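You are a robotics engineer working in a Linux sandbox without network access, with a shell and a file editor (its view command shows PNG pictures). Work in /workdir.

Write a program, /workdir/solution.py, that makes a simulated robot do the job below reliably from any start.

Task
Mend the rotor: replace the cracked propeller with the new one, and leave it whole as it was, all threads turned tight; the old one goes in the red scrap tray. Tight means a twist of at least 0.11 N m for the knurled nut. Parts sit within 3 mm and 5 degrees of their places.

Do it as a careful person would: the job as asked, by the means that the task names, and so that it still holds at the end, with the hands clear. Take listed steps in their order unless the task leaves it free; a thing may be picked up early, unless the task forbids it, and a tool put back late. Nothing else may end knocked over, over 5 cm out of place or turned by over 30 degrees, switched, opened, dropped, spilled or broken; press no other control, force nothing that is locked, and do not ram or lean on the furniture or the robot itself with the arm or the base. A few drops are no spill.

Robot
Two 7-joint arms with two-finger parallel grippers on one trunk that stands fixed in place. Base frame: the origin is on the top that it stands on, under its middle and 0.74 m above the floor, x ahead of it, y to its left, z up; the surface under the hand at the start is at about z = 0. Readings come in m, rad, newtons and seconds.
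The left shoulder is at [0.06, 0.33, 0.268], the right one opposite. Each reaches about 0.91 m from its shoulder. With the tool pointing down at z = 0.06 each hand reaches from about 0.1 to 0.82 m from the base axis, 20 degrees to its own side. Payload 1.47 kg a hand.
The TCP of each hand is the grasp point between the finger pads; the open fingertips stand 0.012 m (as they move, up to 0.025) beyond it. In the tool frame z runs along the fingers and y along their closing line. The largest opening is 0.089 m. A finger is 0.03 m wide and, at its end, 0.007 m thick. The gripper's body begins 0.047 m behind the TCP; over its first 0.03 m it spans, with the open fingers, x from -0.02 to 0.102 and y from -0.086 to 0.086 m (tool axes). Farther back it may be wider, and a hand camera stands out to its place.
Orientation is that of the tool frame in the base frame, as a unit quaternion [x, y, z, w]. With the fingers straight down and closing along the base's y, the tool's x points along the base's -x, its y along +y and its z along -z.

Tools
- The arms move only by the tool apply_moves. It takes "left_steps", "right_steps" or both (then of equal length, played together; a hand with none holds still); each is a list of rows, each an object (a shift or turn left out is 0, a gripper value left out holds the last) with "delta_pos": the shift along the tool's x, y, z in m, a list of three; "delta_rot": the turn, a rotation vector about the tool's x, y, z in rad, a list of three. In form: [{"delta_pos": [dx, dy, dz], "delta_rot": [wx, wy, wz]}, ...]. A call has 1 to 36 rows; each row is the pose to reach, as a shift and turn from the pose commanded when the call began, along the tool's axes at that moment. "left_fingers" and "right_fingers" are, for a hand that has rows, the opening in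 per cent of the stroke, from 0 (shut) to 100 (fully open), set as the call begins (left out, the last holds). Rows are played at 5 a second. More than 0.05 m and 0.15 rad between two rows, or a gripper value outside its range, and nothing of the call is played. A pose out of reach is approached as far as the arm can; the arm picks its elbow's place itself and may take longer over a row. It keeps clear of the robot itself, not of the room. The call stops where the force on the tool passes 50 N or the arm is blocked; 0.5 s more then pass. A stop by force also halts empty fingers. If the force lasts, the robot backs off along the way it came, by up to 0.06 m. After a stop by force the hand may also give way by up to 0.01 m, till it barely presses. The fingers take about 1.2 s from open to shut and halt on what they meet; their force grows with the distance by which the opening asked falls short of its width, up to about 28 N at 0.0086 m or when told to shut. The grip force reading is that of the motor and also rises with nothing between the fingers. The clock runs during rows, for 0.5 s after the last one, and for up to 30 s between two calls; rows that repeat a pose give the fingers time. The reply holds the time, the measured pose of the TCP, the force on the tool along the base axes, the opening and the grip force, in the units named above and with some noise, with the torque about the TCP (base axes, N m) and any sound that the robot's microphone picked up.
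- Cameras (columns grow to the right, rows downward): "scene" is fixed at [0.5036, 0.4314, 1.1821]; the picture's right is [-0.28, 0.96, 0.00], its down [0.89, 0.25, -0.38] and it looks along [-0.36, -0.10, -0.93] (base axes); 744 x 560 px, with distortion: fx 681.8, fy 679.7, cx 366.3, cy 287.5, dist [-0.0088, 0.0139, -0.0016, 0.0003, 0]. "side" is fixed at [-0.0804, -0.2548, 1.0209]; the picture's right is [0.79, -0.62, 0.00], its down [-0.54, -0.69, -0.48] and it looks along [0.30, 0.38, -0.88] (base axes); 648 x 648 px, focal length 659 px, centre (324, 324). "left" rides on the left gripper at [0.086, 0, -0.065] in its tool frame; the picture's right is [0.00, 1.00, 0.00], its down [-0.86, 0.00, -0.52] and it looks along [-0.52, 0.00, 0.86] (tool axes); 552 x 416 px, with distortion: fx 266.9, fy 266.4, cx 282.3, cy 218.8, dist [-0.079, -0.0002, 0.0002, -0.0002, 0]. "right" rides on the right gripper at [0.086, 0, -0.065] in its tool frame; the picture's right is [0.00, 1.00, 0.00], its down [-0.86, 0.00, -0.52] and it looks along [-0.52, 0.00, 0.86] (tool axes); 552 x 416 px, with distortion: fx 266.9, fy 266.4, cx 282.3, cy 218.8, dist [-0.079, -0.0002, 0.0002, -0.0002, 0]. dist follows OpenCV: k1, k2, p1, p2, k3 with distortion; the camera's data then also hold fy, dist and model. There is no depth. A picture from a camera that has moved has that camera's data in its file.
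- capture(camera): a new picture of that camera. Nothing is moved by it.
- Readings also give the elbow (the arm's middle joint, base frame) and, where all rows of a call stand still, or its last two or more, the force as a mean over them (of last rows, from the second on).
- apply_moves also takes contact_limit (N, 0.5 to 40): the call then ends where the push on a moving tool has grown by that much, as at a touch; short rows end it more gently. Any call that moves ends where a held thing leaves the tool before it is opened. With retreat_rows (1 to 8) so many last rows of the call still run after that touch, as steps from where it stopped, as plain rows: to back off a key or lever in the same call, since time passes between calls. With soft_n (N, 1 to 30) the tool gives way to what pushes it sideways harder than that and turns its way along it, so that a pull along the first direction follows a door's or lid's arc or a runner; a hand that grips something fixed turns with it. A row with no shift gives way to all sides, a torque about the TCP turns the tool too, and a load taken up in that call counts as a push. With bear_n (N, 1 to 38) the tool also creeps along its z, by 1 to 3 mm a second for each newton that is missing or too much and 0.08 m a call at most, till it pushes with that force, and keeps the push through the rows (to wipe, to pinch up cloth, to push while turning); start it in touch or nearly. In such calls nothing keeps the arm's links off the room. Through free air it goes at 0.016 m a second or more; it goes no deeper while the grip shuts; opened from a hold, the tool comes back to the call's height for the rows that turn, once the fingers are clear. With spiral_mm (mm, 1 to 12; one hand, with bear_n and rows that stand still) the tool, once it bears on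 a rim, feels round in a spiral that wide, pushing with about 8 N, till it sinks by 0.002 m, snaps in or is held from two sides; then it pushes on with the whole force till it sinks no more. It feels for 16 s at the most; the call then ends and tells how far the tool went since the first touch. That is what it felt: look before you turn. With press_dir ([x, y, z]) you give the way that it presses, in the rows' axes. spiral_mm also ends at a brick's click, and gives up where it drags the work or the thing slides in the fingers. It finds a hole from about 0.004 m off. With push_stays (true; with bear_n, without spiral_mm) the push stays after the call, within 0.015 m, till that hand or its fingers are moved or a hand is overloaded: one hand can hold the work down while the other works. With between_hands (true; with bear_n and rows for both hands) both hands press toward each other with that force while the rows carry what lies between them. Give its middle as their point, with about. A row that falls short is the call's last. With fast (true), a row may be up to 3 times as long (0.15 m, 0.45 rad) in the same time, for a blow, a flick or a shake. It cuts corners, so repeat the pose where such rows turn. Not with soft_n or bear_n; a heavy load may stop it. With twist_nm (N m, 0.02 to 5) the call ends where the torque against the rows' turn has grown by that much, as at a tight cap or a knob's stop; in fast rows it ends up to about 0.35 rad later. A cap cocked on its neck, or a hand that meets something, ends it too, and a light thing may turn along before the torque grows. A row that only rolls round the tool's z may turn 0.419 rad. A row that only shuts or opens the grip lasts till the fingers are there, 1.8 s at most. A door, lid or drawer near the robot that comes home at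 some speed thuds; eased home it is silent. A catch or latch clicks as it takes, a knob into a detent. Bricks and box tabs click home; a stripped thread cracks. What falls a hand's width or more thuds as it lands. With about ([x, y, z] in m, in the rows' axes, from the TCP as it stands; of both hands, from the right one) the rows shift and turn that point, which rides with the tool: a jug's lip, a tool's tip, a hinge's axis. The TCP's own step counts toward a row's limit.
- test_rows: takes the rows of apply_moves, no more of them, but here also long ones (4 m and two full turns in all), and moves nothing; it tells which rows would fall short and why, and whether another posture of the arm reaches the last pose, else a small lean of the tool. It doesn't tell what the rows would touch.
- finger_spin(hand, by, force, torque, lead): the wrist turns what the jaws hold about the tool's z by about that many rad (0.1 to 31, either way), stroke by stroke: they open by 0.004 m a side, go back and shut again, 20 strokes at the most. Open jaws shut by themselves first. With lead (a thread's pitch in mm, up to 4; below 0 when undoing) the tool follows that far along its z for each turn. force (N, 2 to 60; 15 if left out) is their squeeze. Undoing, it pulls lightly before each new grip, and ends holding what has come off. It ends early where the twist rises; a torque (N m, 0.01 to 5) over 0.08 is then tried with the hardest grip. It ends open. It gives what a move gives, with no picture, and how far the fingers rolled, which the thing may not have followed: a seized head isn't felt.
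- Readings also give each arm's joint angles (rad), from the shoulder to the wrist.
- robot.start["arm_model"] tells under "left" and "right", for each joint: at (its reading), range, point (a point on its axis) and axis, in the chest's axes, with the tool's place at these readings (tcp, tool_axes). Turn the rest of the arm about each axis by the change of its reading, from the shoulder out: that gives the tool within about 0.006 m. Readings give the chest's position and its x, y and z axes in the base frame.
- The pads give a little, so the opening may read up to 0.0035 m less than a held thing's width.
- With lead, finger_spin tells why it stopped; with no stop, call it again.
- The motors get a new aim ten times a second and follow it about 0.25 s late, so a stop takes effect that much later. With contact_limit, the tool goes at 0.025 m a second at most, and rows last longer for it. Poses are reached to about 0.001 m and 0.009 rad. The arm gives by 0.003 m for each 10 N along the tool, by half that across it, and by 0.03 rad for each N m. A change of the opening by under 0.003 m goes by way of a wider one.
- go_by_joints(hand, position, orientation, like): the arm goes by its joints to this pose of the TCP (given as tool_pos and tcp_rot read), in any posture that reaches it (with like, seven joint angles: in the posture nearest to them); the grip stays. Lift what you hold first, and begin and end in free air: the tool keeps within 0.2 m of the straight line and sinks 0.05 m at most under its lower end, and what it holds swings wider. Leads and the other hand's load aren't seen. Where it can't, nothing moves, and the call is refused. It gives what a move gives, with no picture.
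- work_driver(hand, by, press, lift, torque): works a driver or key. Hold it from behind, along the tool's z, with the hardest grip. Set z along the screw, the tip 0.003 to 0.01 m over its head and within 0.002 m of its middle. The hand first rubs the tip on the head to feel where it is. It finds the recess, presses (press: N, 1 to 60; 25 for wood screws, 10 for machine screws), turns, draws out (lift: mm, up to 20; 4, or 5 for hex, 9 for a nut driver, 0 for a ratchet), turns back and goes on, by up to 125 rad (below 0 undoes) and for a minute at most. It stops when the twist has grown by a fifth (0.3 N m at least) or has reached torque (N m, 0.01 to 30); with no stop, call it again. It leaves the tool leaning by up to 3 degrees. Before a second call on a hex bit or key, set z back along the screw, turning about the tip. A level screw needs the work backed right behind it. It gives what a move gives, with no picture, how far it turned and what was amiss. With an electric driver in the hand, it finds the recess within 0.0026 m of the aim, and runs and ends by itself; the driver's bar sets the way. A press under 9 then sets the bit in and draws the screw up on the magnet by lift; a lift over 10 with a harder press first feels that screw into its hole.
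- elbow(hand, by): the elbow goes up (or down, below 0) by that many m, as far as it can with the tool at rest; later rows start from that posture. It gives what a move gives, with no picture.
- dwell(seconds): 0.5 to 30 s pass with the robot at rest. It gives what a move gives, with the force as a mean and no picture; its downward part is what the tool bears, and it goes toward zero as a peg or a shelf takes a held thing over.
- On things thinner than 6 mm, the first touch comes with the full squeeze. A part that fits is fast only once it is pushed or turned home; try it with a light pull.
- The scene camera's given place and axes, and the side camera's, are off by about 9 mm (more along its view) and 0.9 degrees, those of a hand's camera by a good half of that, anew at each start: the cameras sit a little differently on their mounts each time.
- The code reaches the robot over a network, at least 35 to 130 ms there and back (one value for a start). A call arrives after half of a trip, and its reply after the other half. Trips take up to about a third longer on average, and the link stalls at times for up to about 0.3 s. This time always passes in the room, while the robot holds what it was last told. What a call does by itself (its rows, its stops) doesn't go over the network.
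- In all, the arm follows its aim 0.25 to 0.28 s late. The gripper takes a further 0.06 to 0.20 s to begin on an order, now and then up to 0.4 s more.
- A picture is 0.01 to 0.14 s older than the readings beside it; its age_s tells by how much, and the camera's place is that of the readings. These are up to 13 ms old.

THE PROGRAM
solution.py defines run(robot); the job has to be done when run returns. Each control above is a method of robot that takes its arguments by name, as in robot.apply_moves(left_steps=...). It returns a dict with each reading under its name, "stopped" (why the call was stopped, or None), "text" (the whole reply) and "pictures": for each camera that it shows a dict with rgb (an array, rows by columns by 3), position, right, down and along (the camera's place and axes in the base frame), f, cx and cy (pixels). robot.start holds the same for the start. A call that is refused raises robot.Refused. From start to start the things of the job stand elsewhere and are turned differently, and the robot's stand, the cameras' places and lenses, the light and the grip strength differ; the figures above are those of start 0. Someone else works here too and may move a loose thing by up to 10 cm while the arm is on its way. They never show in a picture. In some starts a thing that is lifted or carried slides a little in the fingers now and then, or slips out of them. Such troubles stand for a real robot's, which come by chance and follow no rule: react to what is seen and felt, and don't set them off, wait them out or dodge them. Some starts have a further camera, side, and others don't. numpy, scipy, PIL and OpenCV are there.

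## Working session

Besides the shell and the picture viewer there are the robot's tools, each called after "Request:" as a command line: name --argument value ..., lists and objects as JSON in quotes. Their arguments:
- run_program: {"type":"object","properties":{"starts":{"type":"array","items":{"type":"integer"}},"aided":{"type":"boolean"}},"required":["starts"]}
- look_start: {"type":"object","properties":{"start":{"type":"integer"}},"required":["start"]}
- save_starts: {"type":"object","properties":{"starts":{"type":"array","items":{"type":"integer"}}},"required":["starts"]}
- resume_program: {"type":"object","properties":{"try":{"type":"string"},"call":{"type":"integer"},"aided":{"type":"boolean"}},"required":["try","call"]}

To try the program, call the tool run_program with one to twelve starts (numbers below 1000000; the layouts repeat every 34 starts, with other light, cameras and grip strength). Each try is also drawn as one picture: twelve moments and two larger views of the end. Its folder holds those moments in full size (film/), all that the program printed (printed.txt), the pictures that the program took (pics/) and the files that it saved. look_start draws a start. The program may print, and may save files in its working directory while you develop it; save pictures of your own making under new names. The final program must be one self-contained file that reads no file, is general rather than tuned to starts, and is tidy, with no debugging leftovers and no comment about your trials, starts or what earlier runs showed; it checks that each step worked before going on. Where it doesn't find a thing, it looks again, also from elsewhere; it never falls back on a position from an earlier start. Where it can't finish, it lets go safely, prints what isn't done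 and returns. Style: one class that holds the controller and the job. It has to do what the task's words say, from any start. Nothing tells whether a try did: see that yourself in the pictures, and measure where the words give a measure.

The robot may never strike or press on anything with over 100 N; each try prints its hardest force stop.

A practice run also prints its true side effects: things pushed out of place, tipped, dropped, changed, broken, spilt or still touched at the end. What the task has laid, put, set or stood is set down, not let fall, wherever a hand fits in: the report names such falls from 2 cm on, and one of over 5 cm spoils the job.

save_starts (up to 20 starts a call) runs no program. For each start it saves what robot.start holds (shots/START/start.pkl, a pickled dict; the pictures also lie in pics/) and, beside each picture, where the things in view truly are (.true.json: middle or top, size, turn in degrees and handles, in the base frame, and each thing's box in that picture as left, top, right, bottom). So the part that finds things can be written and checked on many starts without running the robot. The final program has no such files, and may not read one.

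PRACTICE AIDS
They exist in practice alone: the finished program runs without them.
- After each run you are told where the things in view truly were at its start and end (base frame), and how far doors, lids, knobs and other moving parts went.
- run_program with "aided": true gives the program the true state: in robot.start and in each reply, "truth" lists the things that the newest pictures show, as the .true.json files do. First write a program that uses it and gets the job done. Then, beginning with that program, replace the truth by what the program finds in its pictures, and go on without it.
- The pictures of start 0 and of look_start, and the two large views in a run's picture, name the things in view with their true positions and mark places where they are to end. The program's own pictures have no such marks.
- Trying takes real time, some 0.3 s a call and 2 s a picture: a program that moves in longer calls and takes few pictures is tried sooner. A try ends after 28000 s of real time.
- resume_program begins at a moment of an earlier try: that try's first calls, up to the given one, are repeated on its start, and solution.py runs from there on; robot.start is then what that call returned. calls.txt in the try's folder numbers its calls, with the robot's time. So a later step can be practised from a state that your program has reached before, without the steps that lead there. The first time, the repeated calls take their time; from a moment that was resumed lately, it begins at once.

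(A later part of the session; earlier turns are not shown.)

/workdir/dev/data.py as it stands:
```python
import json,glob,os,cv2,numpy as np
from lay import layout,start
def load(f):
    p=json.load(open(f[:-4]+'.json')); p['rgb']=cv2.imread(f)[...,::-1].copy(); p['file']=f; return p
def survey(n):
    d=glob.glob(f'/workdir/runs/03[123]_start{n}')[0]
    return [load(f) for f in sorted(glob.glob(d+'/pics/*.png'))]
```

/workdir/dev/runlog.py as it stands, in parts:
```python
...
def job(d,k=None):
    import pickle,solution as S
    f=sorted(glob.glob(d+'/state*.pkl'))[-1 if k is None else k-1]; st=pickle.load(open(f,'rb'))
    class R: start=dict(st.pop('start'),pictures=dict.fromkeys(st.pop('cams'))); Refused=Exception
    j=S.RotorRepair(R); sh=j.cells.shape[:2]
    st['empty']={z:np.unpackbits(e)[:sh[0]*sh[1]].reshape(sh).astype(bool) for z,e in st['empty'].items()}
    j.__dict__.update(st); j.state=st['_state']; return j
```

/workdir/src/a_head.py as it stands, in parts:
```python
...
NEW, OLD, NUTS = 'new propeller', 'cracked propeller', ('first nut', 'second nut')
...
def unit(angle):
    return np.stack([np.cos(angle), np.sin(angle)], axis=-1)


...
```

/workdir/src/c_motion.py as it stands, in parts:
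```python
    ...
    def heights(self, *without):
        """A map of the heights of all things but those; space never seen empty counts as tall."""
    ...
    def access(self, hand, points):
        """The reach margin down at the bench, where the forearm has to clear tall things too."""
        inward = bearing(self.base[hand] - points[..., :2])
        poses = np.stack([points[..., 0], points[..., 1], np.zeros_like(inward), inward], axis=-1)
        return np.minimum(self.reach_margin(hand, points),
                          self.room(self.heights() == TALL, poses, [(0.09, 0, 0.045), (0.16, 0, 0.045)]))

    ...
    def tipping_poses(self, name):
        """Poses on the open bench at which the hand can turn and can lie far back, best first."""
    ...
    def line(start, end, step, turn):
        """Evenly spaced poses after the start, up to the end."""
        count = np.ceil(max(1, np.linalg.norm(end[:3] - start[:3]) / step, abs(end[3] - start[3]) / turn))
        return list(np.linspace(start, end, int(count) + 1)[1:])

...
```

```bash
cd /workdir; sed -n 331,660p src/d_job.py
```

```text
            shift = max(shifts, key=lambda each: min(self.clearance(self.grips(name, place + [*each, 0])[0], name), 0.005))
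        if distance(shift, (0, 0)) > 0.008:
            self.wipe(place[:2] + 0.1 * shift, shift, 0.0)
        return place + [*shift, 0]

    def squeeze(self, heading, z):
        """Centre the nut under the hand between the fingers and give its width."""
        self.move(self.pose(0.055))
        self.roll(self.pose(heading=heading), wait=2, opening=SPINNER.gape)
        self.descend(z)
        self.fingers(0)
        width = self.opening()
        self.fingers(SPINNER.gape)
        return width

    def stand_up(self, name):
        """Set a nut down and tip it over till it is round to the touch and its wide end is up."""
        self.set_down(self.tipping_poses(name))
        for _ in range(8):
            heading = self.pose()[3]
            across = heading + np.pi / 2 * (1, -1)[np.argmax(self.room_to_turn(self.pose(NUT.grip), name))]
            widths = np.array([self.squeeze(each, NUT.grip - 0.003) for each in (heading, across)])
            if widths.min() < 0.005:
                break
            amiss = np.abs(widths - NUT.span + PAD_GIVE)
            if amiss.max() < 0.0012 and self.squeeze(across, NUT.grip + 0.006) > 0.018:
                return self.rise()
            self.tip_over(name, across if amiss[1] < amiss[0] - 0.001 else heading)
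        raise RuntimeError(f'the {name} does not stand upright')

    def tip_over(self, name, heading):
        """Grip a nut leaning one way and set it down leaning far the other: it falls on its next face."""
        first, second = -0.21, 1.05
        held, middle = np.array([-0.006, 0.0, 0.021]), self.pose(NUT.waist)[:3]
        self.move(self.pose(0.06))
        self.roll(self.pose(heading=heading))
        self.tip(first)
        tcp = middle - pointing_down(heading, first) @ held
        self.move(np.array([*tcp[:2], 0.06, heading]), hold=2)
        self.descend(tcp[2])
        self.grasp(name, 0.0)
        self.set_down(self.tipping_poses(name), second)
        self.places[name][:2] += (pointing_down(self.pose()[3], second) @ held)[:2]
        self.rise()
        self.tip(0.0)
        self.move(np.array([*self.places[name][:2], *self.pose()[2:]]))

    # Work on the rotor

    def stud(self, name):
        return shifted(self.rotor, STUD_OFFSET * (2 * NUTS.index(name) - 1))[:2]

    def lift_off(self, name):
        """Grip the spinner, the plate or the propeller and draw it straight up off the rotor."""
        part = PARTS[name]
        self.use(self.fitter)
        self.rise()
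        self.fingers(part.gape)
        headings = self.front + np.array(part.approaches)
        offsets = (0.0, 0.006, 0.011, -0.006, -0.011) if part is PROPELLER else (0.0,)
        pose = self.approach([self.pose_at(self.rotor[:2] - offset * unit(heading), part.seat + part.grip, heading)
                              for offset, heading in product(offsets, headings)])
        if part is PROPELLER:
            self.hub_offset = float((self.rotor[:2] - pose[:2]) @ unit(pose[3]))
        self.rotor_grips[NEW if name == OLD else name] = pose
        self.descend(pose[2])
        self.grasp(name, part.seat)
        self.pull(0.014 if part is SPINNER else 0.036)
        self.mounted.remove(name)

    def reach_nut(self, name):
        """Hover over a stud; give the least and the greatest heading that the hand has room for."""
        stud = self.stud(name)
        pose = self.approach([self.pose_at(stud, NUT_GRIP, self.front)])
        limits = []
        for side in (-1, 1):
            turns = (turn for turn in np.arange(1.5, 0.2, -0.15)
                     if self.possible([pose, *(pose + [0, 0, up, side * (turn + 0.1)] for up in (0, 0.012))]))
            limits.append(pose[3] + side * next(turns, 0.0))
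        if limits[1] - limits[0] < 0.8:
            raise RuntimeError(f'there is no room to turn the {name}')
        return limits

    def spin(self, by, force, torque):
        """Turn a nut with the wrist's own strokes; tell whether the twist rose to that torque."""
        self.state = self.robot.finger_spin(hand=self.hand, by=by, force=force, torque=torque, lead=1 if by > 0 else -1)
        self.aim[self.hand], self.trust[self.hand] = self.measured(self.hand), 0
        return 'rose to the torque' in self.state['text']

    def grip_nut(self, name):
        self.play([self.pose()] * 4, 0)
        width = self.opening()
        if abs(width - NUT.span + PAD_GIVE) > 0.003:
            if width < 0.01:                             # it has left its stud
                self.mounted.remove(name)
                self.places[name] = np.array([*self.stud(name), self.front])
            self.fingers(NUT_GAPE)
            self.lose(name, 'is not between the fingers')

    def nut_is_fast(self):
        """Try the gripped nut with a light pull."""
        return self.feel(self.pose()[2] + 0.006, 5)

    def straddle(self, name):
        """Lower the open fingers round a nut on its stud; give the range of headings."""
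        self.use(self.fitter)
        self.rise()
        self.fingers(NUT_GAPE)
        limits = self.reach_nut(name)
        self.move(self.pose(NUT_GRIP + 0.02), hold=2)
        if self.descend(NUT_GRIP):
            raise RuntimeError(f'the fingers did not go round the {name}')
        return limits

    def unscrew(self, name):
        least, most = self.straddle(name)
        start, turned = np.array([*self.stud(name), NUT_GRIP, least]), 0.0
        self.roll(start)
        while turned < 10 * 2 * np.pi:
            self.grip_nut(name)
            self.roll(self.pose(heading=most))
            turned += most - least
            if turned > 4.5 * 2 * np.pi and not self.nut_is_fast():
                self.load, self.lift = name, self.tcp()[2] - 0.006 - STUD_TOP
                self.mounted.remove(name)
                return
            stuck = abs(self.state[f'{self.hand}_moment'][2]) > 0.1
            self.roll(start, wait=3, opening=NUT_GAPE)
            if stuck and turned < 2 * np.pi:
                self.spin(-1.0, 60, 0.5)
                self.fingers(NUT_GAPE)
                self.move(start, hold=2)
        raise RuntimeError(f'the {name} does not come off')

    def sight_load(self):
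        """How far ahead of the TCP and aside the hand's camera shows the load's middle."""
        name = self.load
        if name == 'spinner':                            # its knob is hidden; it centres itself
            return np.zeros(2)
        view = self.look()
        floor = view.position[2] - EYE_ABOVE - self.lift
        place = self.measure(view, name, self.place_at(self.pose(), name), floor, 0.005 if name in NUTS else 0.02)
        if place is None:
            self.lose(name, 'does not sit well in the fingers')
        axes = pointing_down(bearing(view.axes[0]) + np.pi / 2)[:2, :2]
        return (place[:2] - view.position[:2]) @ axes + [EYE_AHEAD, 0]

    def line_up(self, target, top):
        """Hold the load just over a top, in line with the target.

        If it seems to have come clearly nearer the camera since it was gripped, it has slid down.
        """
        self.move(self.pose(top + SLIDE + self.lift), hold=2, contact_limit=4)
        ahead, aside = self.sight_load()
        if abs(ahead - self.ahead) < 0.002:
            self.ahead = (self.ahead + ahead) / 2
        elif ahead > self.ahead:
            depth = EYE_ABOVE + self.lift - PARTS[self.load].height
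            self.lift += depth * (ahead - self.ahead) / (EYE_AHEAD - ahead)
        pose = self.pose()
        pose[:2] = target[:2] - pointing_down(pose[3])[:2, :2] @ [self.ahead, aside]
        self.move(pose, hold=2)

    def fit(self, name):
        """Put the propeller, the plate or the spinner on the rotor and push it home."""
        part = PARTS[name]
        self.take(name)
        self.approach([self.rotor_grips[name]])
        self.line_up(self.rotor, NUT.seat + NUT.height if part is SPINNER else PIN_TOP)
        home, self.sounds = part.seat + self.lift, []

        def is_home():
            if part is SPINNER:
                return 'snap' in str(self.sounds) and self.tcp()[2] < home + SLIDE
            return abs(self.tcp()[2] - home) < 0.0025

        self.feel(home - 0.004, 4)
        if not is_home() or self.tcp()[2] > home + 0.0015:
            self.play([self.pose()] * 5, bear_n=10, spiral_mm=4)
        if not is_home():
            self.pull(0.035)
            raise RuntimeError(f'the {name} did not go home')
        self.release()
        self.mounted.add(name)
        del self.places[name]

    def start_thread(self, name, least, most):
        self.move(self.pose(PIN_TOP + SLIDE + self.lift), contact_limit=4)
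        self.roll(self.pose(heading=most))
        self.line_up(self.stud(name), STUD_TOP)
        if not self.feel(STUD_TOP + self.lift - 0.005, 2.5):
            self.lose(name, 'missed its stud')
        self.roll(self.pose(heading=least), bear_n=3)
        if not self.nut_is_fast():
            self.lose(name, 'did not take the thread')
        self.load, self.turned[name] = None, most - least
        self.mounted.add(name)
        del self.places[name]
        self.fingers(NUT_GAPE)

    def screw_on(self, name):
        """Run a nut down its stud till it seats."""
        if name not in self.mounted:
            self.take(name)
            least, most = self.reach_nut(name)
            self.start_thread(name, least, most)
            self.move(self.pose(0.106), hold=2)
            self.move(np.array([*self.stud(name), *self.pose()[2:]]), hold=2)
        else:
            least, most = self.straddle(name)
        start = np.array([*self.stud(name), NUT_GRIP, most])
        while self.turned[name] < 1.5 * THREAD:
            self.roll(start, wait=3, opening=NUT_GAPE)
            self.grip_nut(name)
            seated = not self.roll(self.pose(heading=least), twist_nm=0.08)
            self.turned[name] += most - self.pose()[3]
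            if seated:
                break
        self.fingers(NUT_GAPE)
        if not 0.7 * THREAD < self.turned[name] < 1.5 * THREAD:
            self.take_off(name)
            raise RuntimeError(f'the {name} did not run down its thread')

    def tighten(self, name):
        least, most = self.straddle(name)
        for torque in TIGHT:
            self.roll(self.pose(heading=most))
            if self.spin(min(1.5, most - least), 30, torque):
                return
        raise RuntimeError(f'the {name} is not tight yet')

    # The job

    def take_off(self, name):
        """Take a part off and park it; the old propeller stays in a hand that reaches the tray."""
        if name in self.mounted:
            (self.unscrew if name in NUTS else self.lift_off)(name)
            self.rise()
            if name != OLD or self.bearer(OLD) != self.fitter:
                self.park()

    def make_room(self):
        """Keep a place free where the old propeller can go from one hand to the other."""
        if self.bearer(OLD) != self.fitter:
            self.places[OLD] = self.free_places(OLD, self.base)[0]

    def scrap(self):
        """Lay the old propeller in the tray, which is looked at crosswise so that both ends show."""
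        self.take(OLD)
        tray = self.places['tray']
        poses = np.array([self.pose_at(tray[:2] + back * unit(heading), LOW, heading)
                          for back, heading in product((0, 0.05, 0.1), tray[2] + np.array([0.5, -0.5]) * np.pi)])
        self.approach(poses[np.argsort(-np.minimum(self.clearance(poses), 0.03), kind='stable')])
        tray = self.see_below('tray')
        self.approach(self.grips(OLD, tray, TRAY.floor))
        if not self.lower(TRAY.floor):
            raise RuntimeError('the old propeller did not go into the tray')
        self.release()
        self.places[OLD] = tray
        self.move(self.pose(0.08), hold=2)
        place = self.measure(self.look(), OLD, tray, TRAY.floor)
        tips = None if place is None else np.array([shifted(place, side * PROPELLER.length / 2)[:2] for side in (-1, 1)])
        if tips is None or not within(tips, tray, TRAY.length, TRAY.width).all():
            raise RuntimeError('the old propeller does not lie in the tray')
        self.rise()

    def recover(self):
        """Empty the hand, so that the next try grips afresh, and fetch back what has gone astray."""
        if self.load:
            self.park()
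        for name in sorted(self.astray):
            self.retrieve(name)

    def persist(self, step, *arguments):
        """Do a step, starting it over after each setback."""
        for tries in range(1, TRIES + 1):
            try:
                if tries > 1:
                    self.recover()
                return step(*arguments)
            except self.setbacks as setback:
                if tries == TRIES:
                    raise
                print(f'Trying again: {setback}.')

    def steps(self):
        return [('find the rotor, the new propeller and the tray', self.survey),
                ('measure the rotor', self.gauge_rotor),
                ('make room on the bench', self.make_room),
                ('take off the spinner', self.take_off, 'spinner'),
                ('measure the studs', self.gauge_studs),
                *((f'take off the {name}', self.take_off, name) for name in (*NUTS, 'plate', OLD)),
                ('scrap the cracked propeller', self.scrap),
                *((f'fit the {name}', self.fit, name) for name in (NEW, 'plate')),
                *((f'screw on the {name}', self.screw_on, name) for name in NUTS),
                *((f'tighten the {name}', self.tighten, name) for name in NUTS),
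                ('fit the spinner', self.fit, 'spinner')]

    def let_go(self):
        """Set down what the hand still holds and raise it clear of the work."""
        if self.load:
            with suppress(*self.setbacks):
                self.park()
        with suppress(*self.setbacks):
            while self.load and not self.feel(self.pose()[2] - 0.05, 3):
                pass
        with suppress(*self.setbacks):
            self.load = None
            self.fingers(min(self.opening() + 0.008, STROKE))
            self.rise(0.24)

    def run(self):
        steps = self.steps()
        try:
            while steps:
                self.persist(*steps[0][1:])
                steps.pop(0)
        except self.setbacks as failure:
            print(f'Stopped: {failure}. Not done: {"; ".join(step[0] for step in steps)}.')
        else:
            print('The rotor is mended and the cracked propeller lies in the scrap tray.')
        self.let_go()


def run(robot):
    RotorRepair(robot).run()
```

```bash
cd /workdir; cat src/harness.py; cat dev/why.sh; cat dev/exp.sh; cat dev/xbase.py; cat dev/ed.py; ls dev; ls -d */ | head -30
```

```text
# ---- development harness (not part of the final program)
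import json as _json, time as _time, traceback as _tb, pickle as _pickle
np.set_printoptions(precision=4, suppress=True, linewidth=250)
_LOG = open('log.txt', 'w', buffering=1)
def _log(*a): print(*a, file=_LOG)
def _f(v):
    if isinstance(v, np.ndarray): return np.array2string(v, threshold=12).replace('\n', '') if v.size <= 12 else f'<{v.shape}>'
    if isinstance(v, float): return f'{v:.4f}'
    if isinstance(v, (list, tuple)): return '[' + ','.join(_f(x) for x in v[:6]) + ']'
    if isinstance(v, Record): return getattr(v, 'camera', None) or getattr(v, 'colour', '')
    if callable(v): return getattr(v, '__name__', 'fn')
    if isinstance(v, dict): return str(list(v))
    return str(v)
INJECT = None; _JOB = []; _DROPS = []
class _Proxy:
    def __init__(s, r):
        s._r = r; s.start = r.start; s.Refused = r.Refused; s.n = 0; s.truth = r.start.get('truth', []); s.t = 0; s.known = []
    def __getattr__(s, name):
        fn = getattr(s._r, name)
        def call(**kw):
            s.n += 1; job = _JOB and _JOB[0]; key = job and job.hand + '_steps'
            if (INJECT and name == 'apply_moves' and job.load and list(kw) == [key] and job.tcp()[2] > 0.15 and len(kw[key]) > 1
                    and _RNG.random() < INJECT.get(job.load.split()[-1] if 'nut' in job.load else job.load, 0) * min(len(kw[key]), 10) / 5 * 0.7 ** len(_DROPS)):
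                k = _RNG.integers(0, len(kw[key]) - 1); _DROPS.append(job.load); s.n += 2
                rows = kw[key][:k + 2]
                if k: 
                    fn(**{key: rows[:k]}); R = Rotation.from_rotvec(rows[k - 1]['delta_rot']); p0 = np.array(rows[k - 1]['delta_pos'])
                    rows = [dict(delta_pos=R.inv().apply(np.array(x['delta_pos']) - p0).tolist(), delta_rot=(R.inv() * Rotation.from_rotvec(x['delta_rot'])).as_rotvec().tolist()) for x in rows[k:]]
                else: s.n -= 1
                fn(**{key: rows, job.hand + '_fingers': min(100, 100 * (job.opening() + 0.008) / STROKE)})
                r = fn(**{key: [{}] * 8, job.hand + '_fingers': 0}); r = dict(r, stopped='injected', text=r['text'] + '\nthe held thing left the tool; the commanded pose is now the measured one')
                _log('!! INJECT', job.load); kw = dict(kw, injected=1)
            try: r = r if 'injected' in kw else fn(**kw)
            except s.Refused as e:
                _log(f'#{s.n} {name} REFUSED {e}'); raise
            h = kw.get('hand') or ('left' if 'left_steps' in kw else 'right')
            ex = [l[:260] for l in r['text'].split('\n') if not l.startswith(('left_', 'right_', 'chest', 't:', 'hardest', 'stops so', 'left joints allow', 'right joints allow'))]
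            ex = [l.replace('the force on the tool changed by as much as was asked; the commanded pose now lies on the row\'s line, as far along as the tool got', 'touch').replace('the commanded pose is now the measured one', 'c=m').replace('stopped in ', '').replace(' (right hand)', '').replace('the right tool went since the first touch', 'went') for l in ex]
            o = {k.replace('right_fingers', 'f').replace('left_fingers', 'f').replace('contact_limit', 'cl'): round(v, 2) if isinstance(v, float) else v for k, v in kw.items() if not k.endswith('steps') and k not in ('hand', 'orientation', 'like', 'position')}
            if name == 'capture':
                s.truth = r.get('truth', [])
                _log(f'#{s.n} capture {kw["camera"]}')
                now = [(t['name'], str(t.get('centre') or t.get('top')), t.get('yaw'), t.get('tilt')) for t in s.truth]
                new = [x for x in now if x not in s.known]; s.known = [x for x in s.known if x[0] not in [y[0] for y in new] or x[0] == 'knurled nut'][-30:] + new
                if new: _log('   T', *[' '.join(map(str, x)) + ';' for x in new])
            elif name == 'test_rows':
                if 'every row is in reach' not in r['text']: _log(f'#{s.n} test_rows', ex[:2])
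            else:
                s.t = r['t']; R = Rotation.from_quat(r[h + '_tcp_rot']).as_matrix()
                _log(f'#{s.n} t={r["t"]:.0f} {name[:5].replace('apply', '')}{h[0].upper()} n={len(kw.get(h + "_steps", []))}', o or '', r[h + '_tool_pos'], f'psi {np.degrees(bearing(R[:, 0])):.1f}', 'F', r[h + '_wrist_force'], 'Mz', r[h + '_moment'][2], 'op', r[h + '_opening'], ex or '', 'q', *[f'{a:.2f}' for a in r[h + '_joint angles'][:4]], 'E', *[f'{a:.2f}' for a in r[h + '_elbow']])
            return r
        return call
def _trace(cls, names):
    for name in names:
        def make(fn, name):
            def wrapped(self, *a, **k):
                if name in _ENTER: _log(f'>> {name}', *[_f(x) for x in a])
                try: r = fn(self, *a, **k)
                except Exception as e:
                    if not getattr(e, 'told', 0):
                        e.told = 1; _log(f'!! {name}: {type(e).__name__} {e}')
                    raise
                if name not in _ENTER and not (name in ('spot', 'spot_rotor') and r[0] < 0.4): _log(f'   = {name}', *[_f(x) for x in a], '->', _f(r))
                if name == 'calibrate': _log('   mount', self.mount[self.hand] * 1000)
                return r
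            return wrapped
        if hasattr(cls, name): setattr(cls, name, make(getattr(cls, name), name))
_ENTER = 'survey gauge_rotor make_room take_off gauge_studs scrap fit screw_on pick_up park use unscrew lift_off start_thread draw_out grasp lower tighten grope retrieve stand_up wipe wipe_base tip_over set_down recover'.split()
_trace(RotorRepair, _ENTER + 'measure spot spot_rotor calibrate sight_load squeeze search free_places reach_nut hole_pair'.split())
_persist = RotorRepair.persist
def _saving(self, step, *a):
    r = _persist(self, step, *a)
    d = {k: v for k, v in self.__dict__.items() if k not in ('robot', 'cells', 'state', 'setbacks')}
    d['start'] = {k: v for k, v in self.robot.start.items() if k != 'pictures'}; d['cams'] = list(self.robot.start['pictures'])
    d.pop('steps', 0); d['_state'] = {k: v for k, v in self.state.items() if k != 'pictures'}
    d['empty'] = {z: np.packbits(e) for z, e in self.empty.items()}
    self.robot.k = getattr(self.robot, '__dict__').get('k', 0) + 1
    _pickle.dump(d, open(f'state{self.robot.k:02d}_{self.robot.n}.pkl', 'wb'))
    if self.robot.k >= STOP_AFTER: raise SystemError('stop')
    return r
RotorRepair.persist = _saving
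STOP_AFTER = 99; SEED = 0
_init = RotorRepair.__init__
def _noting(self, robot): _init(self, robot); _JOB[:] = [self]
RotorRepair.__init__ = _noting
RESUME = EXPERIMENT = None
def run(robot):
    global _RNG; _RNG = np.random.default_rng(int(abs(robot.start['pictures']['scene']['position'][0]) * 1e6) + SEED if 'scene' in robot.start.get('pictures', {}) else SEED)
    p = _Proxy(robot); t = _time.time(); c = _time.process_time()
    try:
        if RESUME:
            d = _pickle.load(open(RESUME, 'rb')); k, p.n = map(int, RESUME.split('state')[-1][:-4].split('_')); p.k = k
            p.start = dict(d.pop('start'), pictures=dict.fromkeys(d.pop('cams')))
            job = RotorRepair(p); shape = job.cells.shape[:2]
            d['empty'] = {z: np.unpackbits(e)[:shape[0] * shape[1]].reshape(shape).astype(bool) for z, e in d['empty'].items()}
            job.__dict__.update(d); job.state = d['_state']; steps = job.steps()[k:]; job.steps = lambda: steps
            EXPERIMENT(job) if EXPERIMENT else job.run()
        else: RotorRepair(p).run()
    except SystemError: pass
    except Exception: print(_tb.format_exc()[-700:]); _log(_tb.format_exc())
    print(f'calls {p.n} sim {p.t:.0f} real {_time.time() - t:.0f} cpu {_time.process_time() - c:.0f}')
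#!/bin/bash
# why.sh run start [nth=1] [before=12] [after=0]
f=/workdir/runs/$1_start$2/log.txt
n=$(grep -n '^!!' $f | sed -n "${3:-1}p" | cut -d: -f1)
sed -n "$((n-${4:-12})),$((n+${5:-0}))p" $f | sed 's/hand would fall short: //; s/another posture of the arm reaches the last pose/OTHER/; s/no clear posture reaches the last pose from here/NONE/; s/ Mz [-0-9.]*//' | { [ -z "$Q" ] && sed 's/ *q [-0-9. ]* E [-0-9. ]*$//' || cat; } | grep -v 'elbowR\|elbowL\|^>> use' | cut -c1-${W:-200}
#!/bin/bash
# exp.sh run start stateNo file.py : build a resumed experiment; prints the call number
cd /workdir; f=$(ls $PWD/runs/$1_start$2/state$3_*.pkl)
src/build.sh dev "TRIES=4; RESUME='$f'" >/dev/null; cat dev/xbase.py >> solution.py; [ -n "$4" ] && cat $4 >> solution.py; python3 -m py_compile solution.py; basename $f

def tru(job, name):
    return [(t['name'], t.get('centre'), t['size'], t['yaw'], t.get('tilt')) for t in job.robot.truth if name in t['name']]
def drop(job, to=None, step=0.03):
    """let the load fall while moving to a pose, as a slip would"""
    name = job.load; job.load = None; here = job.pose()
    poses = job.line(here, to, step, 0.14) if to is not None else [here] * 3
    job.play(poses, job.opening() + 0.008)
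    job.places[name] = job.place_at(job.pose(), name); job.astray.add(name)
def report(job, key, cams=('scene', 'side', None)):
    a = []
    for c in cams:
        if c is None or c in job.robot.start['pictures']: job.robot.capture(camera=c or job.hand); a += tru(job, key)
    a = {str(t[1]): t for t in a}
    print(key, [(t[1], t[3], t[4]) for t in a.values()])
    return list(a.values())
def again(job):
    for k in range(4):
        try: return job.recover()
        except job.setbacks as e: print('  setback', e)
    raise SystemError
def fill_bare(job, d):
    """chart the calibrated views of the earlier try, as that try had no such map"""
    import glob, json
    job.bare[:] = np.load(d)
import re
def sub(f,a,b):
    f='/workdir/src/'+f; s=open(f).read(); assert s.count(a)==1,(f,a,s.count(a)); open(f,'w').write(s.replace(a,b))
def method(f,name,new):
    """replace a whole method"""
    f='/workdir/src/'+f; s=open(f).read()
    m=re.search(r'(    @staticmethod\n)?    def '+name+r'\(.*?(?=\n\n    (def|@|#) |\n\n    @|\n\n\n|\Z)',s,re.S); assert m,name
    rest=s[m.end():]
    if not new.strip(): rest=rest[2:]
    open(f,'w').write(s[:m.start()]+new.strip('\n')+(rest if rest else '\n\n'))
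__pycache__
bare_040_start8_7.npy
base.py
data.py
e1.py
e10.py
e11.py
e12.py
e13.py
e14.py
e15.py
e16.py
e17.py
e18.py
e19.py
e2.py
e20.py
e21.py
e22.py
e23.py
e3.py
e4.py
e5.py
e6.py
e7.py
e8.py
e9.py
ed.py
exp.sh
last.sh
lay.py
log.txt
mkbare.py
runlog.py
s1.py
s2.py
s3.py
s4.py
sheet.py
src_v1
t1.py
t2.py
t3.py
t4.py
v1.py
v10.py
v11.py
v12.py
v2.py
v3.py
v4.py
v5.py
v6.py
v7.py
v8.py
v9.py
why.sh
x1.py
x2.py
x3.py
x4.py
x5.py
xbase.py
__pycache__/
dev/
pics/
runs/
shots/
src/
start0/
```

```bash
cd /workdir; for s in 112 114 115 116 117 118 119 121 122 113 120 123; do echo "== $s"; grep -n '^!!' runs/058_start$s/log.txt | cut -c1-110 | tr '\n' '|' | cut -c1-1100; echo; done
```

```text
== 112
85:!! INJECT spinner|87:!! set_down: RuntimeError the spinner slipped out of the fingers|120:!! grope: RuntimeError the spinner slipped out of the fingers|350:!! INJECT plate|352:!! set_down: RuntimeError the plate slipped out of the fingers|384:!! set_down: RuntimeError the right arm cannot get to where it is needed|391:!! INJECT plate|393:!! set_down: RuntimeError the plate slipped out of the fingers|460:!! set_down: RuntimeError the right arm cannot get to where it is needed|518:!! set_down: RuntimeError the right arm cannot get to where it is needed|595:!! set_down: RuntimeError the right arm cannot get to where it is needed|670:!! set_down: RuntimeError the right arm cannot get to where it is needed|

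== 114
249:!! INJECT second nut|251:!! set_down: RuntimeError the second nut slipped out of the fingers|401:!! set_down: RuntimeError the second nut slipped out of the fingers|486:!! grope: RuntimeError the second nut is hemmed in|575:!! grasp: RuntimeError the second nut is not between the fingers|665:!! grope: RuntimeError the second nut is hemmed in|755:!! grasp: RuntimeError the second nut is not between the fingers|900:!! lower: RuntimeError the second nut slipped out of the fingers|

== 115
86:!! INJECT spinner|88:!! set_down: RuntimeError the spinner slipped out of the fingers|216:!! INJECT first nut|218:!! set_down: RuntimeError the first nut slipped out of the fingers|261:!! set_down: RuntimeError the right arm cannot get to where it is needed|319:!! set_down: RuntimeError the right arm cannot get to where it is needed|374:!! set_down: RuntimeError the right arm cannot get to where it is needed|431:!! set_down: RuntimeError the right arm cannot get to where it is needed|487:!! set_down: RuntimeError the right arm cannot get to where it is needed|543:!! set_down: RuntimeError the right arm cannot get to where it is needed|

== 116
86:!! INJECT spinner|88:!! set_down: RuntimeError the spinner slipped out of the fingers|221:!! INJECT first nut|223:!! set_down: RuntimeError the first nut slipped out of the fingers|377:!! INJECT first nut|379:!! set_down: RuntimeError the first nut slipped out of the fingers|809:!! INJECT first nut|811:!! reach_nut: RuntimeError the first nut slipped out of the fingers|825:!! grope: RuntimeError the first nut slipped out of the fingers|946:!! search: RuntimeError the first nut is not in sight|1067:!! search: RuntimeError the first nut is not in sight|1194:!! search: RuntimeError the first nut is not in sight|1317:!! search: RuntimeError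 the first nut is not in sight|1439:!! search: RuntimeError the first nut is not in sight|

== 117
84:!! INJECT spinner|86:!! set_down: RuntimeError the spinner slipped out of the fingers|121:!! grasp: RuntimeError the spinner is not between the fingers|154:!! grasp: RuntimeError the spinner is not between the fingers|789:!! pick_up: RuntimeError the arm was stopped on its way|795:!! pick_up: RuntimeError the arm was stopped on its way|819:!! grasp: RuntimeError the second nut is not between the fingers|855:!! INJECT second nut|857:!! set_down: RuntimeError the second nut slipped out of the fingers|934:!! INJECT second nut|936:!! set_down: RuntimeError the second nut slipped out of the fingers|1324:!! pick_up: RuntimeError the spinner is hemmed in|1361:!! grasp: RuntimeError the spinner is not between the fingers|1429:!! pick_up: RuntimeError the spinner is hemmed in|1493:!! pick_up: RuntimeError the spinner is hemmed in|1557:!! pick_up: RuntimeError the spinner is hemmed in|1588:!! grasp: RuntimeError the spinner is not between the fingers|1655:!! pick_up: RuntimeError the spinner is hemmed in|

== 118
272:!! INJECT plate|274:!! set_down: RuntimeError the plate slipped out of the fingers|306:!! grasp: RuntimeError the plate is not between the fingers|349:!! grasp: RuntimeError the plate is not between the fingers|394:!! grasp: RuntimeError the plate is not between the fingers|438:!! grasp: RuntimeError the plate is not between the fingers|483:!! grasp: RuntimeError the plate is not between the fingers|523:!! INJECT plate|525:!! set_down: RuntimeError the plate slipped out of the fingers|

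== 119
188:!! INJECT first nut|190:!! set_down: RuntimeError the first nut slipped out of the fingers|236:!! wipe: RuntimeError the right arm cannot get to where it is needed|321:!! search: RuntimeError the first nut is not in sight|366:!! wipe: RuntimeError the right arm cannot get to where it is needed|452:!! search: RuntimeError the first nut is not in sight|497:!! wipe: RuntimeError the right arm cannot get to where it is needed|577:!! search: RuntimeError the first nut is not in sight|624:!! wipe: RuntimeError the right arm cannot get to where it is needed|702:!! search: RuntimeError the first nut is not in sight|749:!! wipe: RuntimeError the right arm cannot get to where it is needed|824:!! search: RuntimeError the first nut is not in sight|873:!! wipe: RuntimeError the right arm cannot get to where it is needed|956:!! search: RuntimeError the first nut is not in sight|

== 121
387:!! INJECT cracked propeller|389:!! scrap: RuntimeError the cracked propeller slipped out of the fingers|563:!! INJECT plate|565:!! fit: RuntimeError the plate slipped out of the fingers|626:!! grope: RuntimeError the right arm cannot get to where it is needed|688:!! grope: RuntimeError the right arm cannot get to where it is needed|750:!! grope: RuntimeError the right arm cannot get to where it is needed|812:!! grope: RuntimeError the right arm cannot get to where it is needed|873:!! grope: RuntimeError the right arm cannot get to where it is needed|934:!! grope: RuntimeError the right arm cannot get to where it is needed|

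== 122
179:!! INJECT first nut|181:!! set_down: RuntimeError the first nut slipped out of the fingers|227:!! wipe: RuntimeError the right arm cannot get to where it is needed|350:!! grope: Refused 7.323440885358193 is not a number from -6.98132 to 6.98132|410:!! wipe: RuntimeError the right arm cannot get to where it is needed|531:!! grope: Refused 7.323440885358192 is not a number from -6.98132 to 6.98132|592:!! wipe: RuntimeError the right arm cannot get to where it is needed|710:!! grope: Refused 7.323440885358193 is not a number from -6.98132 to 6.98132|768:!! wipe: RuntimeError the right arm cannot get to where it is needed|881:!! grope: Refused 7.847039660956491 is not a number from -6.98132 to 6.98132|939:!! wipe: RuntimeError the right arm cannot get to where it is needed|1052:!! grope: Refused 7.847039660956492 is not a number from -6.98132 to 6.98132|1110:!! wipe: RuntimeError the right arm cannot get to where it is needed|1225:!! grope: Refused 7.847039660956491 is not a number from -6.98132 to 6.98132|

== 113
80:!! INJECT spinner|82:!! set_down: RuntimeError the spinner slipped out of the fingers|219:!! INJECT first nut|221:!! set_down: RuntimeError the first nut slipped out of the fingers|633:!! INJECT new propeller|635:!! fit: RuntimeError the new propeller slipped out of the fingers|

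== 120
85:!! INJECT spinner|87:!! set_down: RuntimeError the spinner slipped out of the fingers|

== 123
82:!! INJECT spinner|84:!! set_down: RuntimeError the spinner slipped out of the fingers|313:!! INJECT second nut|315:!! set_down: RuntimeError the second nut slipped out of the fingers|558:!! INJECT cracked propeller|560:!! scrap: RuntimeError the cracked propeller slipped out of the fingers|637:!! INJECT cracked propeller|639:!! scrap: RuntimeError the cracked propeller slipped out of the fingers|706:!! pick_up: RuntimeError the cracked propeller has moved|
```

```bash
cd /workdir; W=260 dev/why.sh 058 112 6 12 2; echo ------; W=260 dev/why.sh 058 115 5 12 3; echo -----;  W=260 dev/why.sh 058 122 4 14 1
```

```text
   = search plate -> [[0.2097 0.1549 1.5938],0.0000]
#306 t=555 R n=5 {'f': 89.89} [0.2529, 0.1305, 0.3189] psi -157.6 F [0.0, -0.9, 0.2] op 0.0796
#308 t=556 R n=1  [0.2328, 0.1417, 0.3175] psi -157.6 F [-0.2, -0.7, 0.7] op 0.0796
#309 t=558 R n=4  [0.2329, 0.1437, 0.1693] psi -178.5 F [0.0, 0.5, 1.4] op 0.0796
#310 t=559 R n=3  [0.2107, 0.1564, 0.1683] psi -178.4 F [-0.2, -0.5, -0.4] op 0.0796
#311 t=566 R n=5 {'cl': 5} [0.2094, 0.1572, 0.0275] psi -178.4 F [-0.7, -2.4, 1.6] op 0.0798 ['row 5: touch']
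>> grasp plate -0.0120
#312 t=568 R n=5 {'f': 0.0} [0.2114, 0.163, 0.0397] psi -178.5 F [1.2, 3.4, 18.8] op 0.0379
#313 t=573 R n=20 {'cl': 25} [0.2117, 0.1567, 0.0617] psi -178.9 F [0.3, -1.3, 5.4] op 0.018
>> set_down [] 0.5000
#314 t=575 R n=4  [0.2107, 0.1559, 0.1717] psi -178.9 F [0.5, -0.4, -0.4] op 0.0082
!! set_down: RuntimeError the right arm cannot get to where it is needed
>> recover
>> park
------
#209 t=343 R n=5 {'f': 44.94} [0.2177, 0.2089, 0.3195] psi -151.8 F [-0.3, 0.8, 0.0] op 0.0398
#211 t=345 R n=2  [0.1614, 0.1794, 0.3195] psi -151.8 F [-0.2, 0.1, 0.2] op 0.0398
#212 t=346 R n=6  [0.1619, 0.1804, 0.1695] psi -119.7 F [-0.6, 0.0, -0.5] op 0.0398
#213 t=352 R n=5 {'cl': 5} [0.1607, 0.1793, 0.033] psi -119.7 F [-0.3, 0.2, 0.2] op 0.0398
#214 t=354 R n=3 {'cl': 4} [0.1605, 0.1789, 0.0291] psi -119.7 F [0.1, -0.3, -0.3] op 0.0398
>> grasp first nut -0.0120
#215 t=356 R n=5 {'f': 0.0} [0.1605, 0.1789, 0.0289] psi -119.7 F [-0.4, 0.3, 0.6] op 0.0218
#216 t=360 R n=20 {'cl': 25} [0.1595, 0.179, 0.0588] psi -119.7 F [0.0, 0.2, -0.4] op 0.0218
>> stand_up first nut
>> set_down []
#217 t=362 R n=4  [0.1589, 0.1792, 0.1696] psi -119.6 F [0.1, -0.1, 0.5] op 0.0218
!! set_down: RuntimeError the right arm cannot get to where it is needed
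>> recover
>> park
   = free_places first nut {'right'} -> [[0.18   0.12   0.0067],[ 0.4    -0.16    2.1011],[0.3    0.16   5.7663],[0.18   0.16   5.2427],[0.36   0.2    1.0539]]
-----
#326 test_rows ["left row 8, 9 (row 8: the arm would meet the robot's body; short by 0.087 m and 0.0 rad; NONE)"]
#327 test_rows ["left row 5, 6, 7 (row 5: the arm would meet the robot's body; short by 0.018 m and 0.0 rad; NONE)"]
#328 test_rows ["left row 6, 7 (row 6: the arm would meet the robot's body; short by 0.07 m and 0.0 rad; NONE)"]
#329 test_rows ["left row 5, 6, 7 (row 5: the arm would meet the robot's body; short by 0.02 m and 0.0 rad; NONE)"]
#330 test_rows ["left row 6, 7 (row 6: the arm would meet the robot's body; short by 0.07 m and 0.0 rad; NONE)"]
#331 test_rows ["left row 7, 8, 9 (row 7: the arm would meet the robot's body; short by 0.034 m and 0.0 rad; NONE)"]
#332 test_rows ["left row 7, 8, 9 (row 7: the arm would meet the robot's body; short by 0.008 m and 0.0 rad; NONE)"]
#333 test_rows ["left row 8, 9, 10 (row 8: the arm would meet the robot's body; short by 0.031 m and 0.0 rad; NONE)"]
#334 test_rows ["left row 8, 9, 10 (row 8: the arm would meet the robot's body; short by 0.006 m and 0.0 rad; NONE)"]
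#335 test_rows ["left row 7, 8, 9 (row 7: the arm would meet the robot's body; short by 0.015 m and 0.0 rad; NONE)"]
#336 test_rows ["left row 8, 9 (row 8: the arm would meet the robot's body; short by 0.089 m and 0.0 rad; NONE)"]
#337 test_rows ["left row 7, 8, 9 (row 7: the arm would meet the robot's body; short by 0.013 m and 0.0 rad; NONE)"]
#338 test_rows ["left row 8, 9 (row 8: the arm would meet the robot's body; short by 0.084 m and 0.0 rad; NONE)"]
#339 test_rows REFUSED 7.323440885358193 is not a number from -6.98132 to 6.98132
!! grope: Refused 7.323440885358193 is not a number from -6.98132 to 6.98132
>> recover
```

```bash
cd /workdir; cat dev/runlog.py dev/v4.py dev/v12.py dev/v7.py | cut -c1-220
```

```text
"""captures of a run with the true places known at that time"""
import re,glob,json,numpy as np,sys
sys.path.insert(0,'/workdir/dev'); sys.path.insert(0,'/workdir')
from data import load
def captures(d):
    fs=[f for f in sorted(glob.glob(d+'/pics/*.png'),key=lambda f:int(f.split('/')[-1].split('_')[0])) if not f.split('/')[-1].startswith('000')]
    L=open(d+'/log.txt').read().split('\n'); out=[]; step=''; mount={}; hand='right'
    for i,l in enumerate(L):
        if l.startswith('>>'): step=l
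        m=re.match(r'#(\d+) capture (\w+)',l)
        if m:
            hand=m.group(2); after=[]
            for k in L[i+1:]:
                if not k.startswith('   '): break
                after.append(k)
            out.append(dict(call=int(m.group(1)),cam=hand,step=step,after=after,mount=dict(mount),line=i))
        if l.startswith('   mount'): mount[hand]=np.array(l.split('[')[1].strip(' ]').split(),float)/1000
    assert len(out)==len(fs),(len(out),len(fs))
    for o,f in zip(out,fs): o['file']=f
    return out
def job(d,k=None):
    import pickle,solution as S
    f=sorted(glob.glob(d+'/state*.pkl'))[-1 if k is None else k-1]; st=pickle.load(open(f,'rb'))
    class R: start=dict(st.pop('start'),pictures=dict.fromkeys(st.pop('cams'))); Refused=Exception
    j=S.RotorRepair(R); sh=j.cells.shape[:2]
    st['empty']={z:np.unpackbits(e)[:sh[0]*sh[1]].reshape(sh).astype(bool) for z,e in st['empty'].items()}
    j.__dict__.update(st); j.state=st['_state']; return j
import sys; sys.path.insert(0,'/workdir/dev')
from runlog import *
import solution as S, cv2
def caps(d):
    """captures of a resumed run: the last pictures in its folder"""
    fs=sorted(glob.glob(d+'/pics/*.png'),key=lambda f:int(f.split('/')[-1].split('_')[0]))
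    c=[(int(m.group(1)),m.group(2)) for m in re.finditer(r'^#(\d+) capture (\w+)',open(d+'/log.txt').read(),re.M)]
    return [(n,cam,f) for (n,cam),f in zip(c,fs[-len(c):])]
def searches(d):
    """(name, middle, files of its views) for each look_down_on"""
    C={n:f for n,cam,f in caps(d)}; out=[]; last=[]
    for l in open(d+'/log.txt'):
        m=re.match(r'#(\d+) capture',l)
        if m: last.append(C[int(m.group(1))]); new=True
        m=re.match(r'   = spot \[((?:\w+,)+\w+)\] (.*?) \[(.*?)\]',l)
        if m and new: out.append((m.group(2),np.array(m.group(3).split(),float),last[-len(m.group(1).split(',')):])); new=False
    return out
def top(a): return (np.clip(a,0,1)[::-1,::-1]*255).astype(np.uint8)
from v4 import *
# false scores round the rotor with the masks on it lifted
for d,st,k in (('056_start105','055_start105',13),('048_start8','040_start8',7),('055_start104','055_start104',5),('055_start107','055_start107',12),('055_start103','055_start103',11)):
    j=job('/workdir/runs/'+st,k); d='/workdir/runs/'+d
    S_=[(S.NUTS[1],j.rotor[:2],[f for n,c,f in caps(d)][:4])] if '056' in d else [s for s in searches(d) if len(s[2])>2]
    for name,mid,fs in S_[:3]:
        views=[j.develop('right',load(f)) for f in fs]; out=[]
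        j.near_known=lambda p,*a: 0*p[...,0]; j.misses=[]
        blocked=[]
        for i in range(5):
            j.near_known=lambda p,*a: np.float32(np.any([S.distance(p,b)<0.02 for b in blocked]+[0*p[...,0]>1],axis=0))
            s,p=j.spot_nut(views,S.NUTS[1],j.rotor[:2],0.19); blocked.append(p); out.append(f'{s:.2f}@{np.round(p[:2]-j.rotor[:2],2)}')
        print(d[-12:],name,*out)
from v4 import *
seen=set()
for d in sorted(glob.glob('/workdir/runs/03[4-7]_start*')+glob.glob('/workdir/runs/04[02]_start*'),reverse=True):
    n=int(d.split('start')[-1])%34
    if n in seen or len(glob.glob(d+'/state*'))<13: continue
    seen.add(n); out=[]
    for k in (7,12):
        j=job(d,k); j.hand=j.fitter; p=j.tipping_poses(S.NUTS[0]); out.append('%.0f'%(1000*j.dbg))
    print(n,j.fitter[0],*out,end='; ')
```

```bash
cd /workdir; cat > dev/m1.py <<'E'
from v4 import *
def draw(j, marks=(), poses=()):
    h=j.heights(); im=np.zeros(h.shape+(3,),np.uint8)
    im[...]=(200,200,200); im[~j.empty[0.0]]=(150,150,190); im[h>0]=(90,160,90); im[h>0.06]=(60,60,200); im[h>=0.27]=(30,30,30)
    a=j.access(j.hand,j.cells)>0.03
    e=a^cv2.erode(a.astype(np.uint8),np.ones((3,3))).astype(bool); im[e]=(255,0,0)
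    K=3; im=cv2.resize(im,None,fx=K,fy=K,interpolation=0)
    def px(p): c=((np.array(p[:2])-S.MAP_MIDDLE+S.MAP_REACH)/S.MAP_CELL+0.5)*K; return (int(c[1]),int(c[0]))
    for m in marks: cv2.circle(im,px(m),5,(0,255,255),-1)
    for p in poses: cv2.circle(im,px(p),4,(255,0,255),-1); cv2.line(im,px(p),px(p[:2]-0.22*S.unit(p[3])),(255,0,255),1)
    im=im[::-1,::-1]
    return im[230:900,150:1000].copy()
if __name__=='__main__':
    ims=[]
    for st in (112,115):
        j=job(f'/workdir/runs/058_start{st}'); j.hand=j.fitter
        p=j.tipping_poses(S.NUTS[0]); print(st,j.rotor,j.places,len(p))
        ims.append(draw(j,poses=p))
    cv2.imwrite('pics/m1.png',np.hstack(ims))
E
cd dev && python3 m1.py; mv pics/m1.png ../pics/ 2>/dev/null; cd ..; ls pics | tail -3
```

```text
112 [ 0.2447  0.3011 -1.5692] {'new propeller': array([0.2049, 0.1949, 2.95  ]), 'tray': array([0.3169, 0.7314, 1.2405]), 'cracked propeller': array([0.16  , 0.08  , 6.0298]), 'spinner': array([ 0.38  , -0.04  ,  0.0084]), 'first nut': array([0.3611, 0.2425, 1.0488]), 'second nut': array([0.3401, 0.1027, 1.0488])} 0
115 [ 0.2439  0.2508 -1.5641] {'new propeller': array([0.2344, 0.0239, 2.95  ]), 'tray': array([0.3107, 0.6367, 1.7   ]), 'cracked propeller': array([ 0.34  , -0.08  ,  0.0199]), 'spinner': array([0.36  , 0.12  , 1.0671])} 0
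```

```bash
cd /workdir; python3 dev/m1.py; ls -la pics/m1.png
```

```text
112 [ 0.2447  0.3011 -1.5692] {'new propeller': array([0.2049, 0.1949, 2.95  ]), 'tray': array([0.3169, 0.7314, 1.2405]), 'cracked propeller': array([0.16  , 0.08  , 6.0298]), 'spinner': array([ 0.38  , -0.04  ,  0.0084]), 'first nut': array([0.3611, 0.2425, 1.0488]), 'second nut': array([0.3401, 0.1027, 1.0488])} 0
115 [ 0.2439  0.2508 -1.5641] {'new propeller': array([0.2344, 0.0239, 2.95  ]), 'tray': array([0.3107, 0.6367, 1.7   ]), 'cracked propeller': array([ 0.34  , -0.08  ,  0.0199]), 'spinner': array([0.36  , 0.12  , 1.0671])} 0
-rw-r--r-- 1 agent agent 38188 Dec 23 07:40 pics/m1.png
```

View /workdir/pics/m1.png

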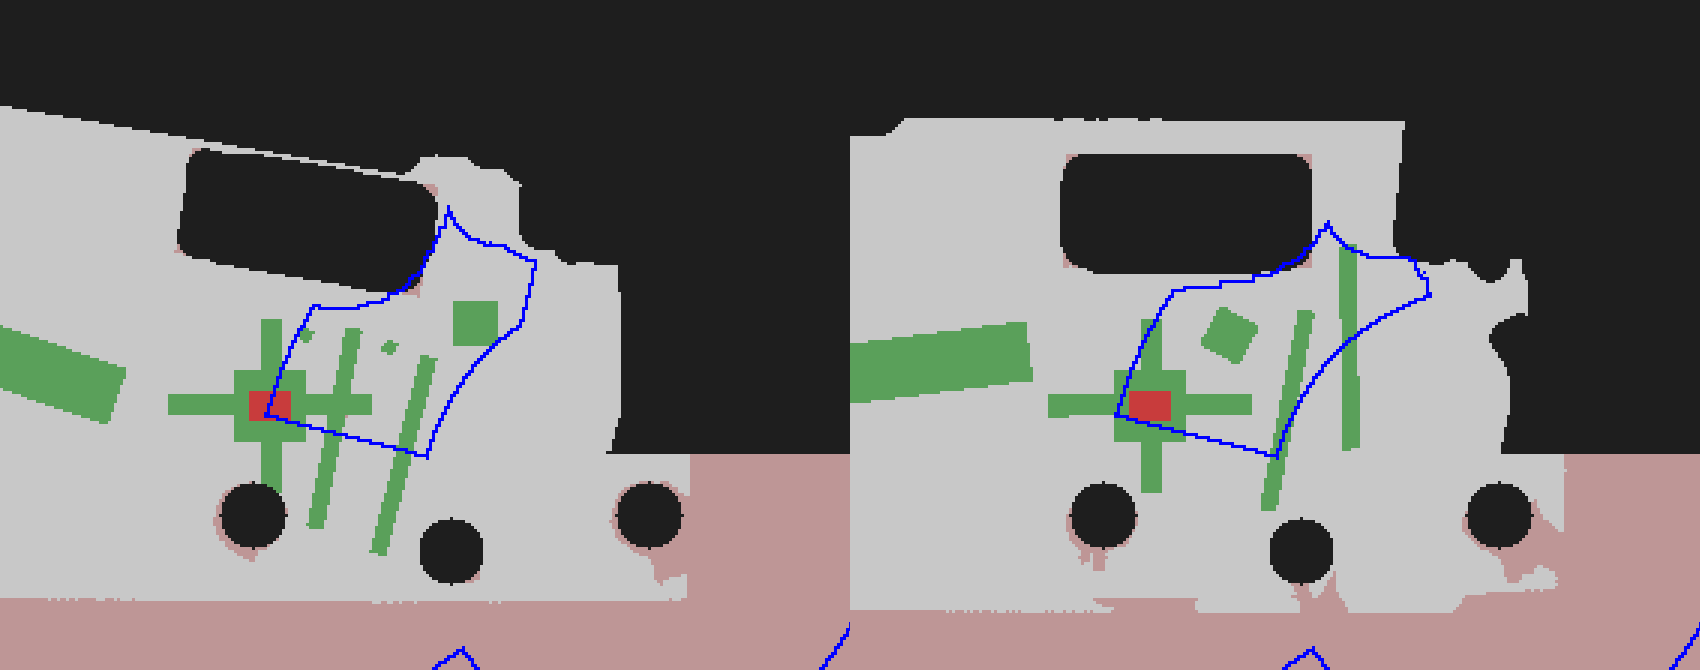

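```bash
cd /workdir; grep -n 'spot \|search\|^!!\|T .*knurled' runs/058_start119/log.txt | sed -n 1,200p | awk -F: '$1>180 && $1<340' | cut -c1-260; echo; grep -n 'spot \|search\|^!!\|T .*knurled' runs/058_start116/log.txt | awk -F: '$1>800 && $1<960' | cut -c1-260
```

```text
188:!! INJECT first nut
190:!! set_down: RuntimeError the first nut slipped out of the fingers
198:   T knurled nut [0.253, 0.193, 0.019] 96.0 90;
236:!! wipe: RuntimeError the right arm cannot get to where it is needed
263:   T knurled nut [0.417, 0.041, 0.011] -37.0 90;
321:!! search: RuntimeError the first nut is not in sight

804:   T knurled nut [0.34, 0.139, 0.01] -169.0 0;
809:!! INJECT first nut
811:!! reach_nut: RuntimeError the first nut slipped out of the fingers
825:!! grope: RuntimeError the first nut slipped out of the fingers
834:   T knurled nut [0.245, 0.228, 0.077] -105.0 0;
887:   T knurled nut [0.245, 0.228, 0.077] -107.0 0;
946:!! search: RuntimeError the first nut is not in sight
```

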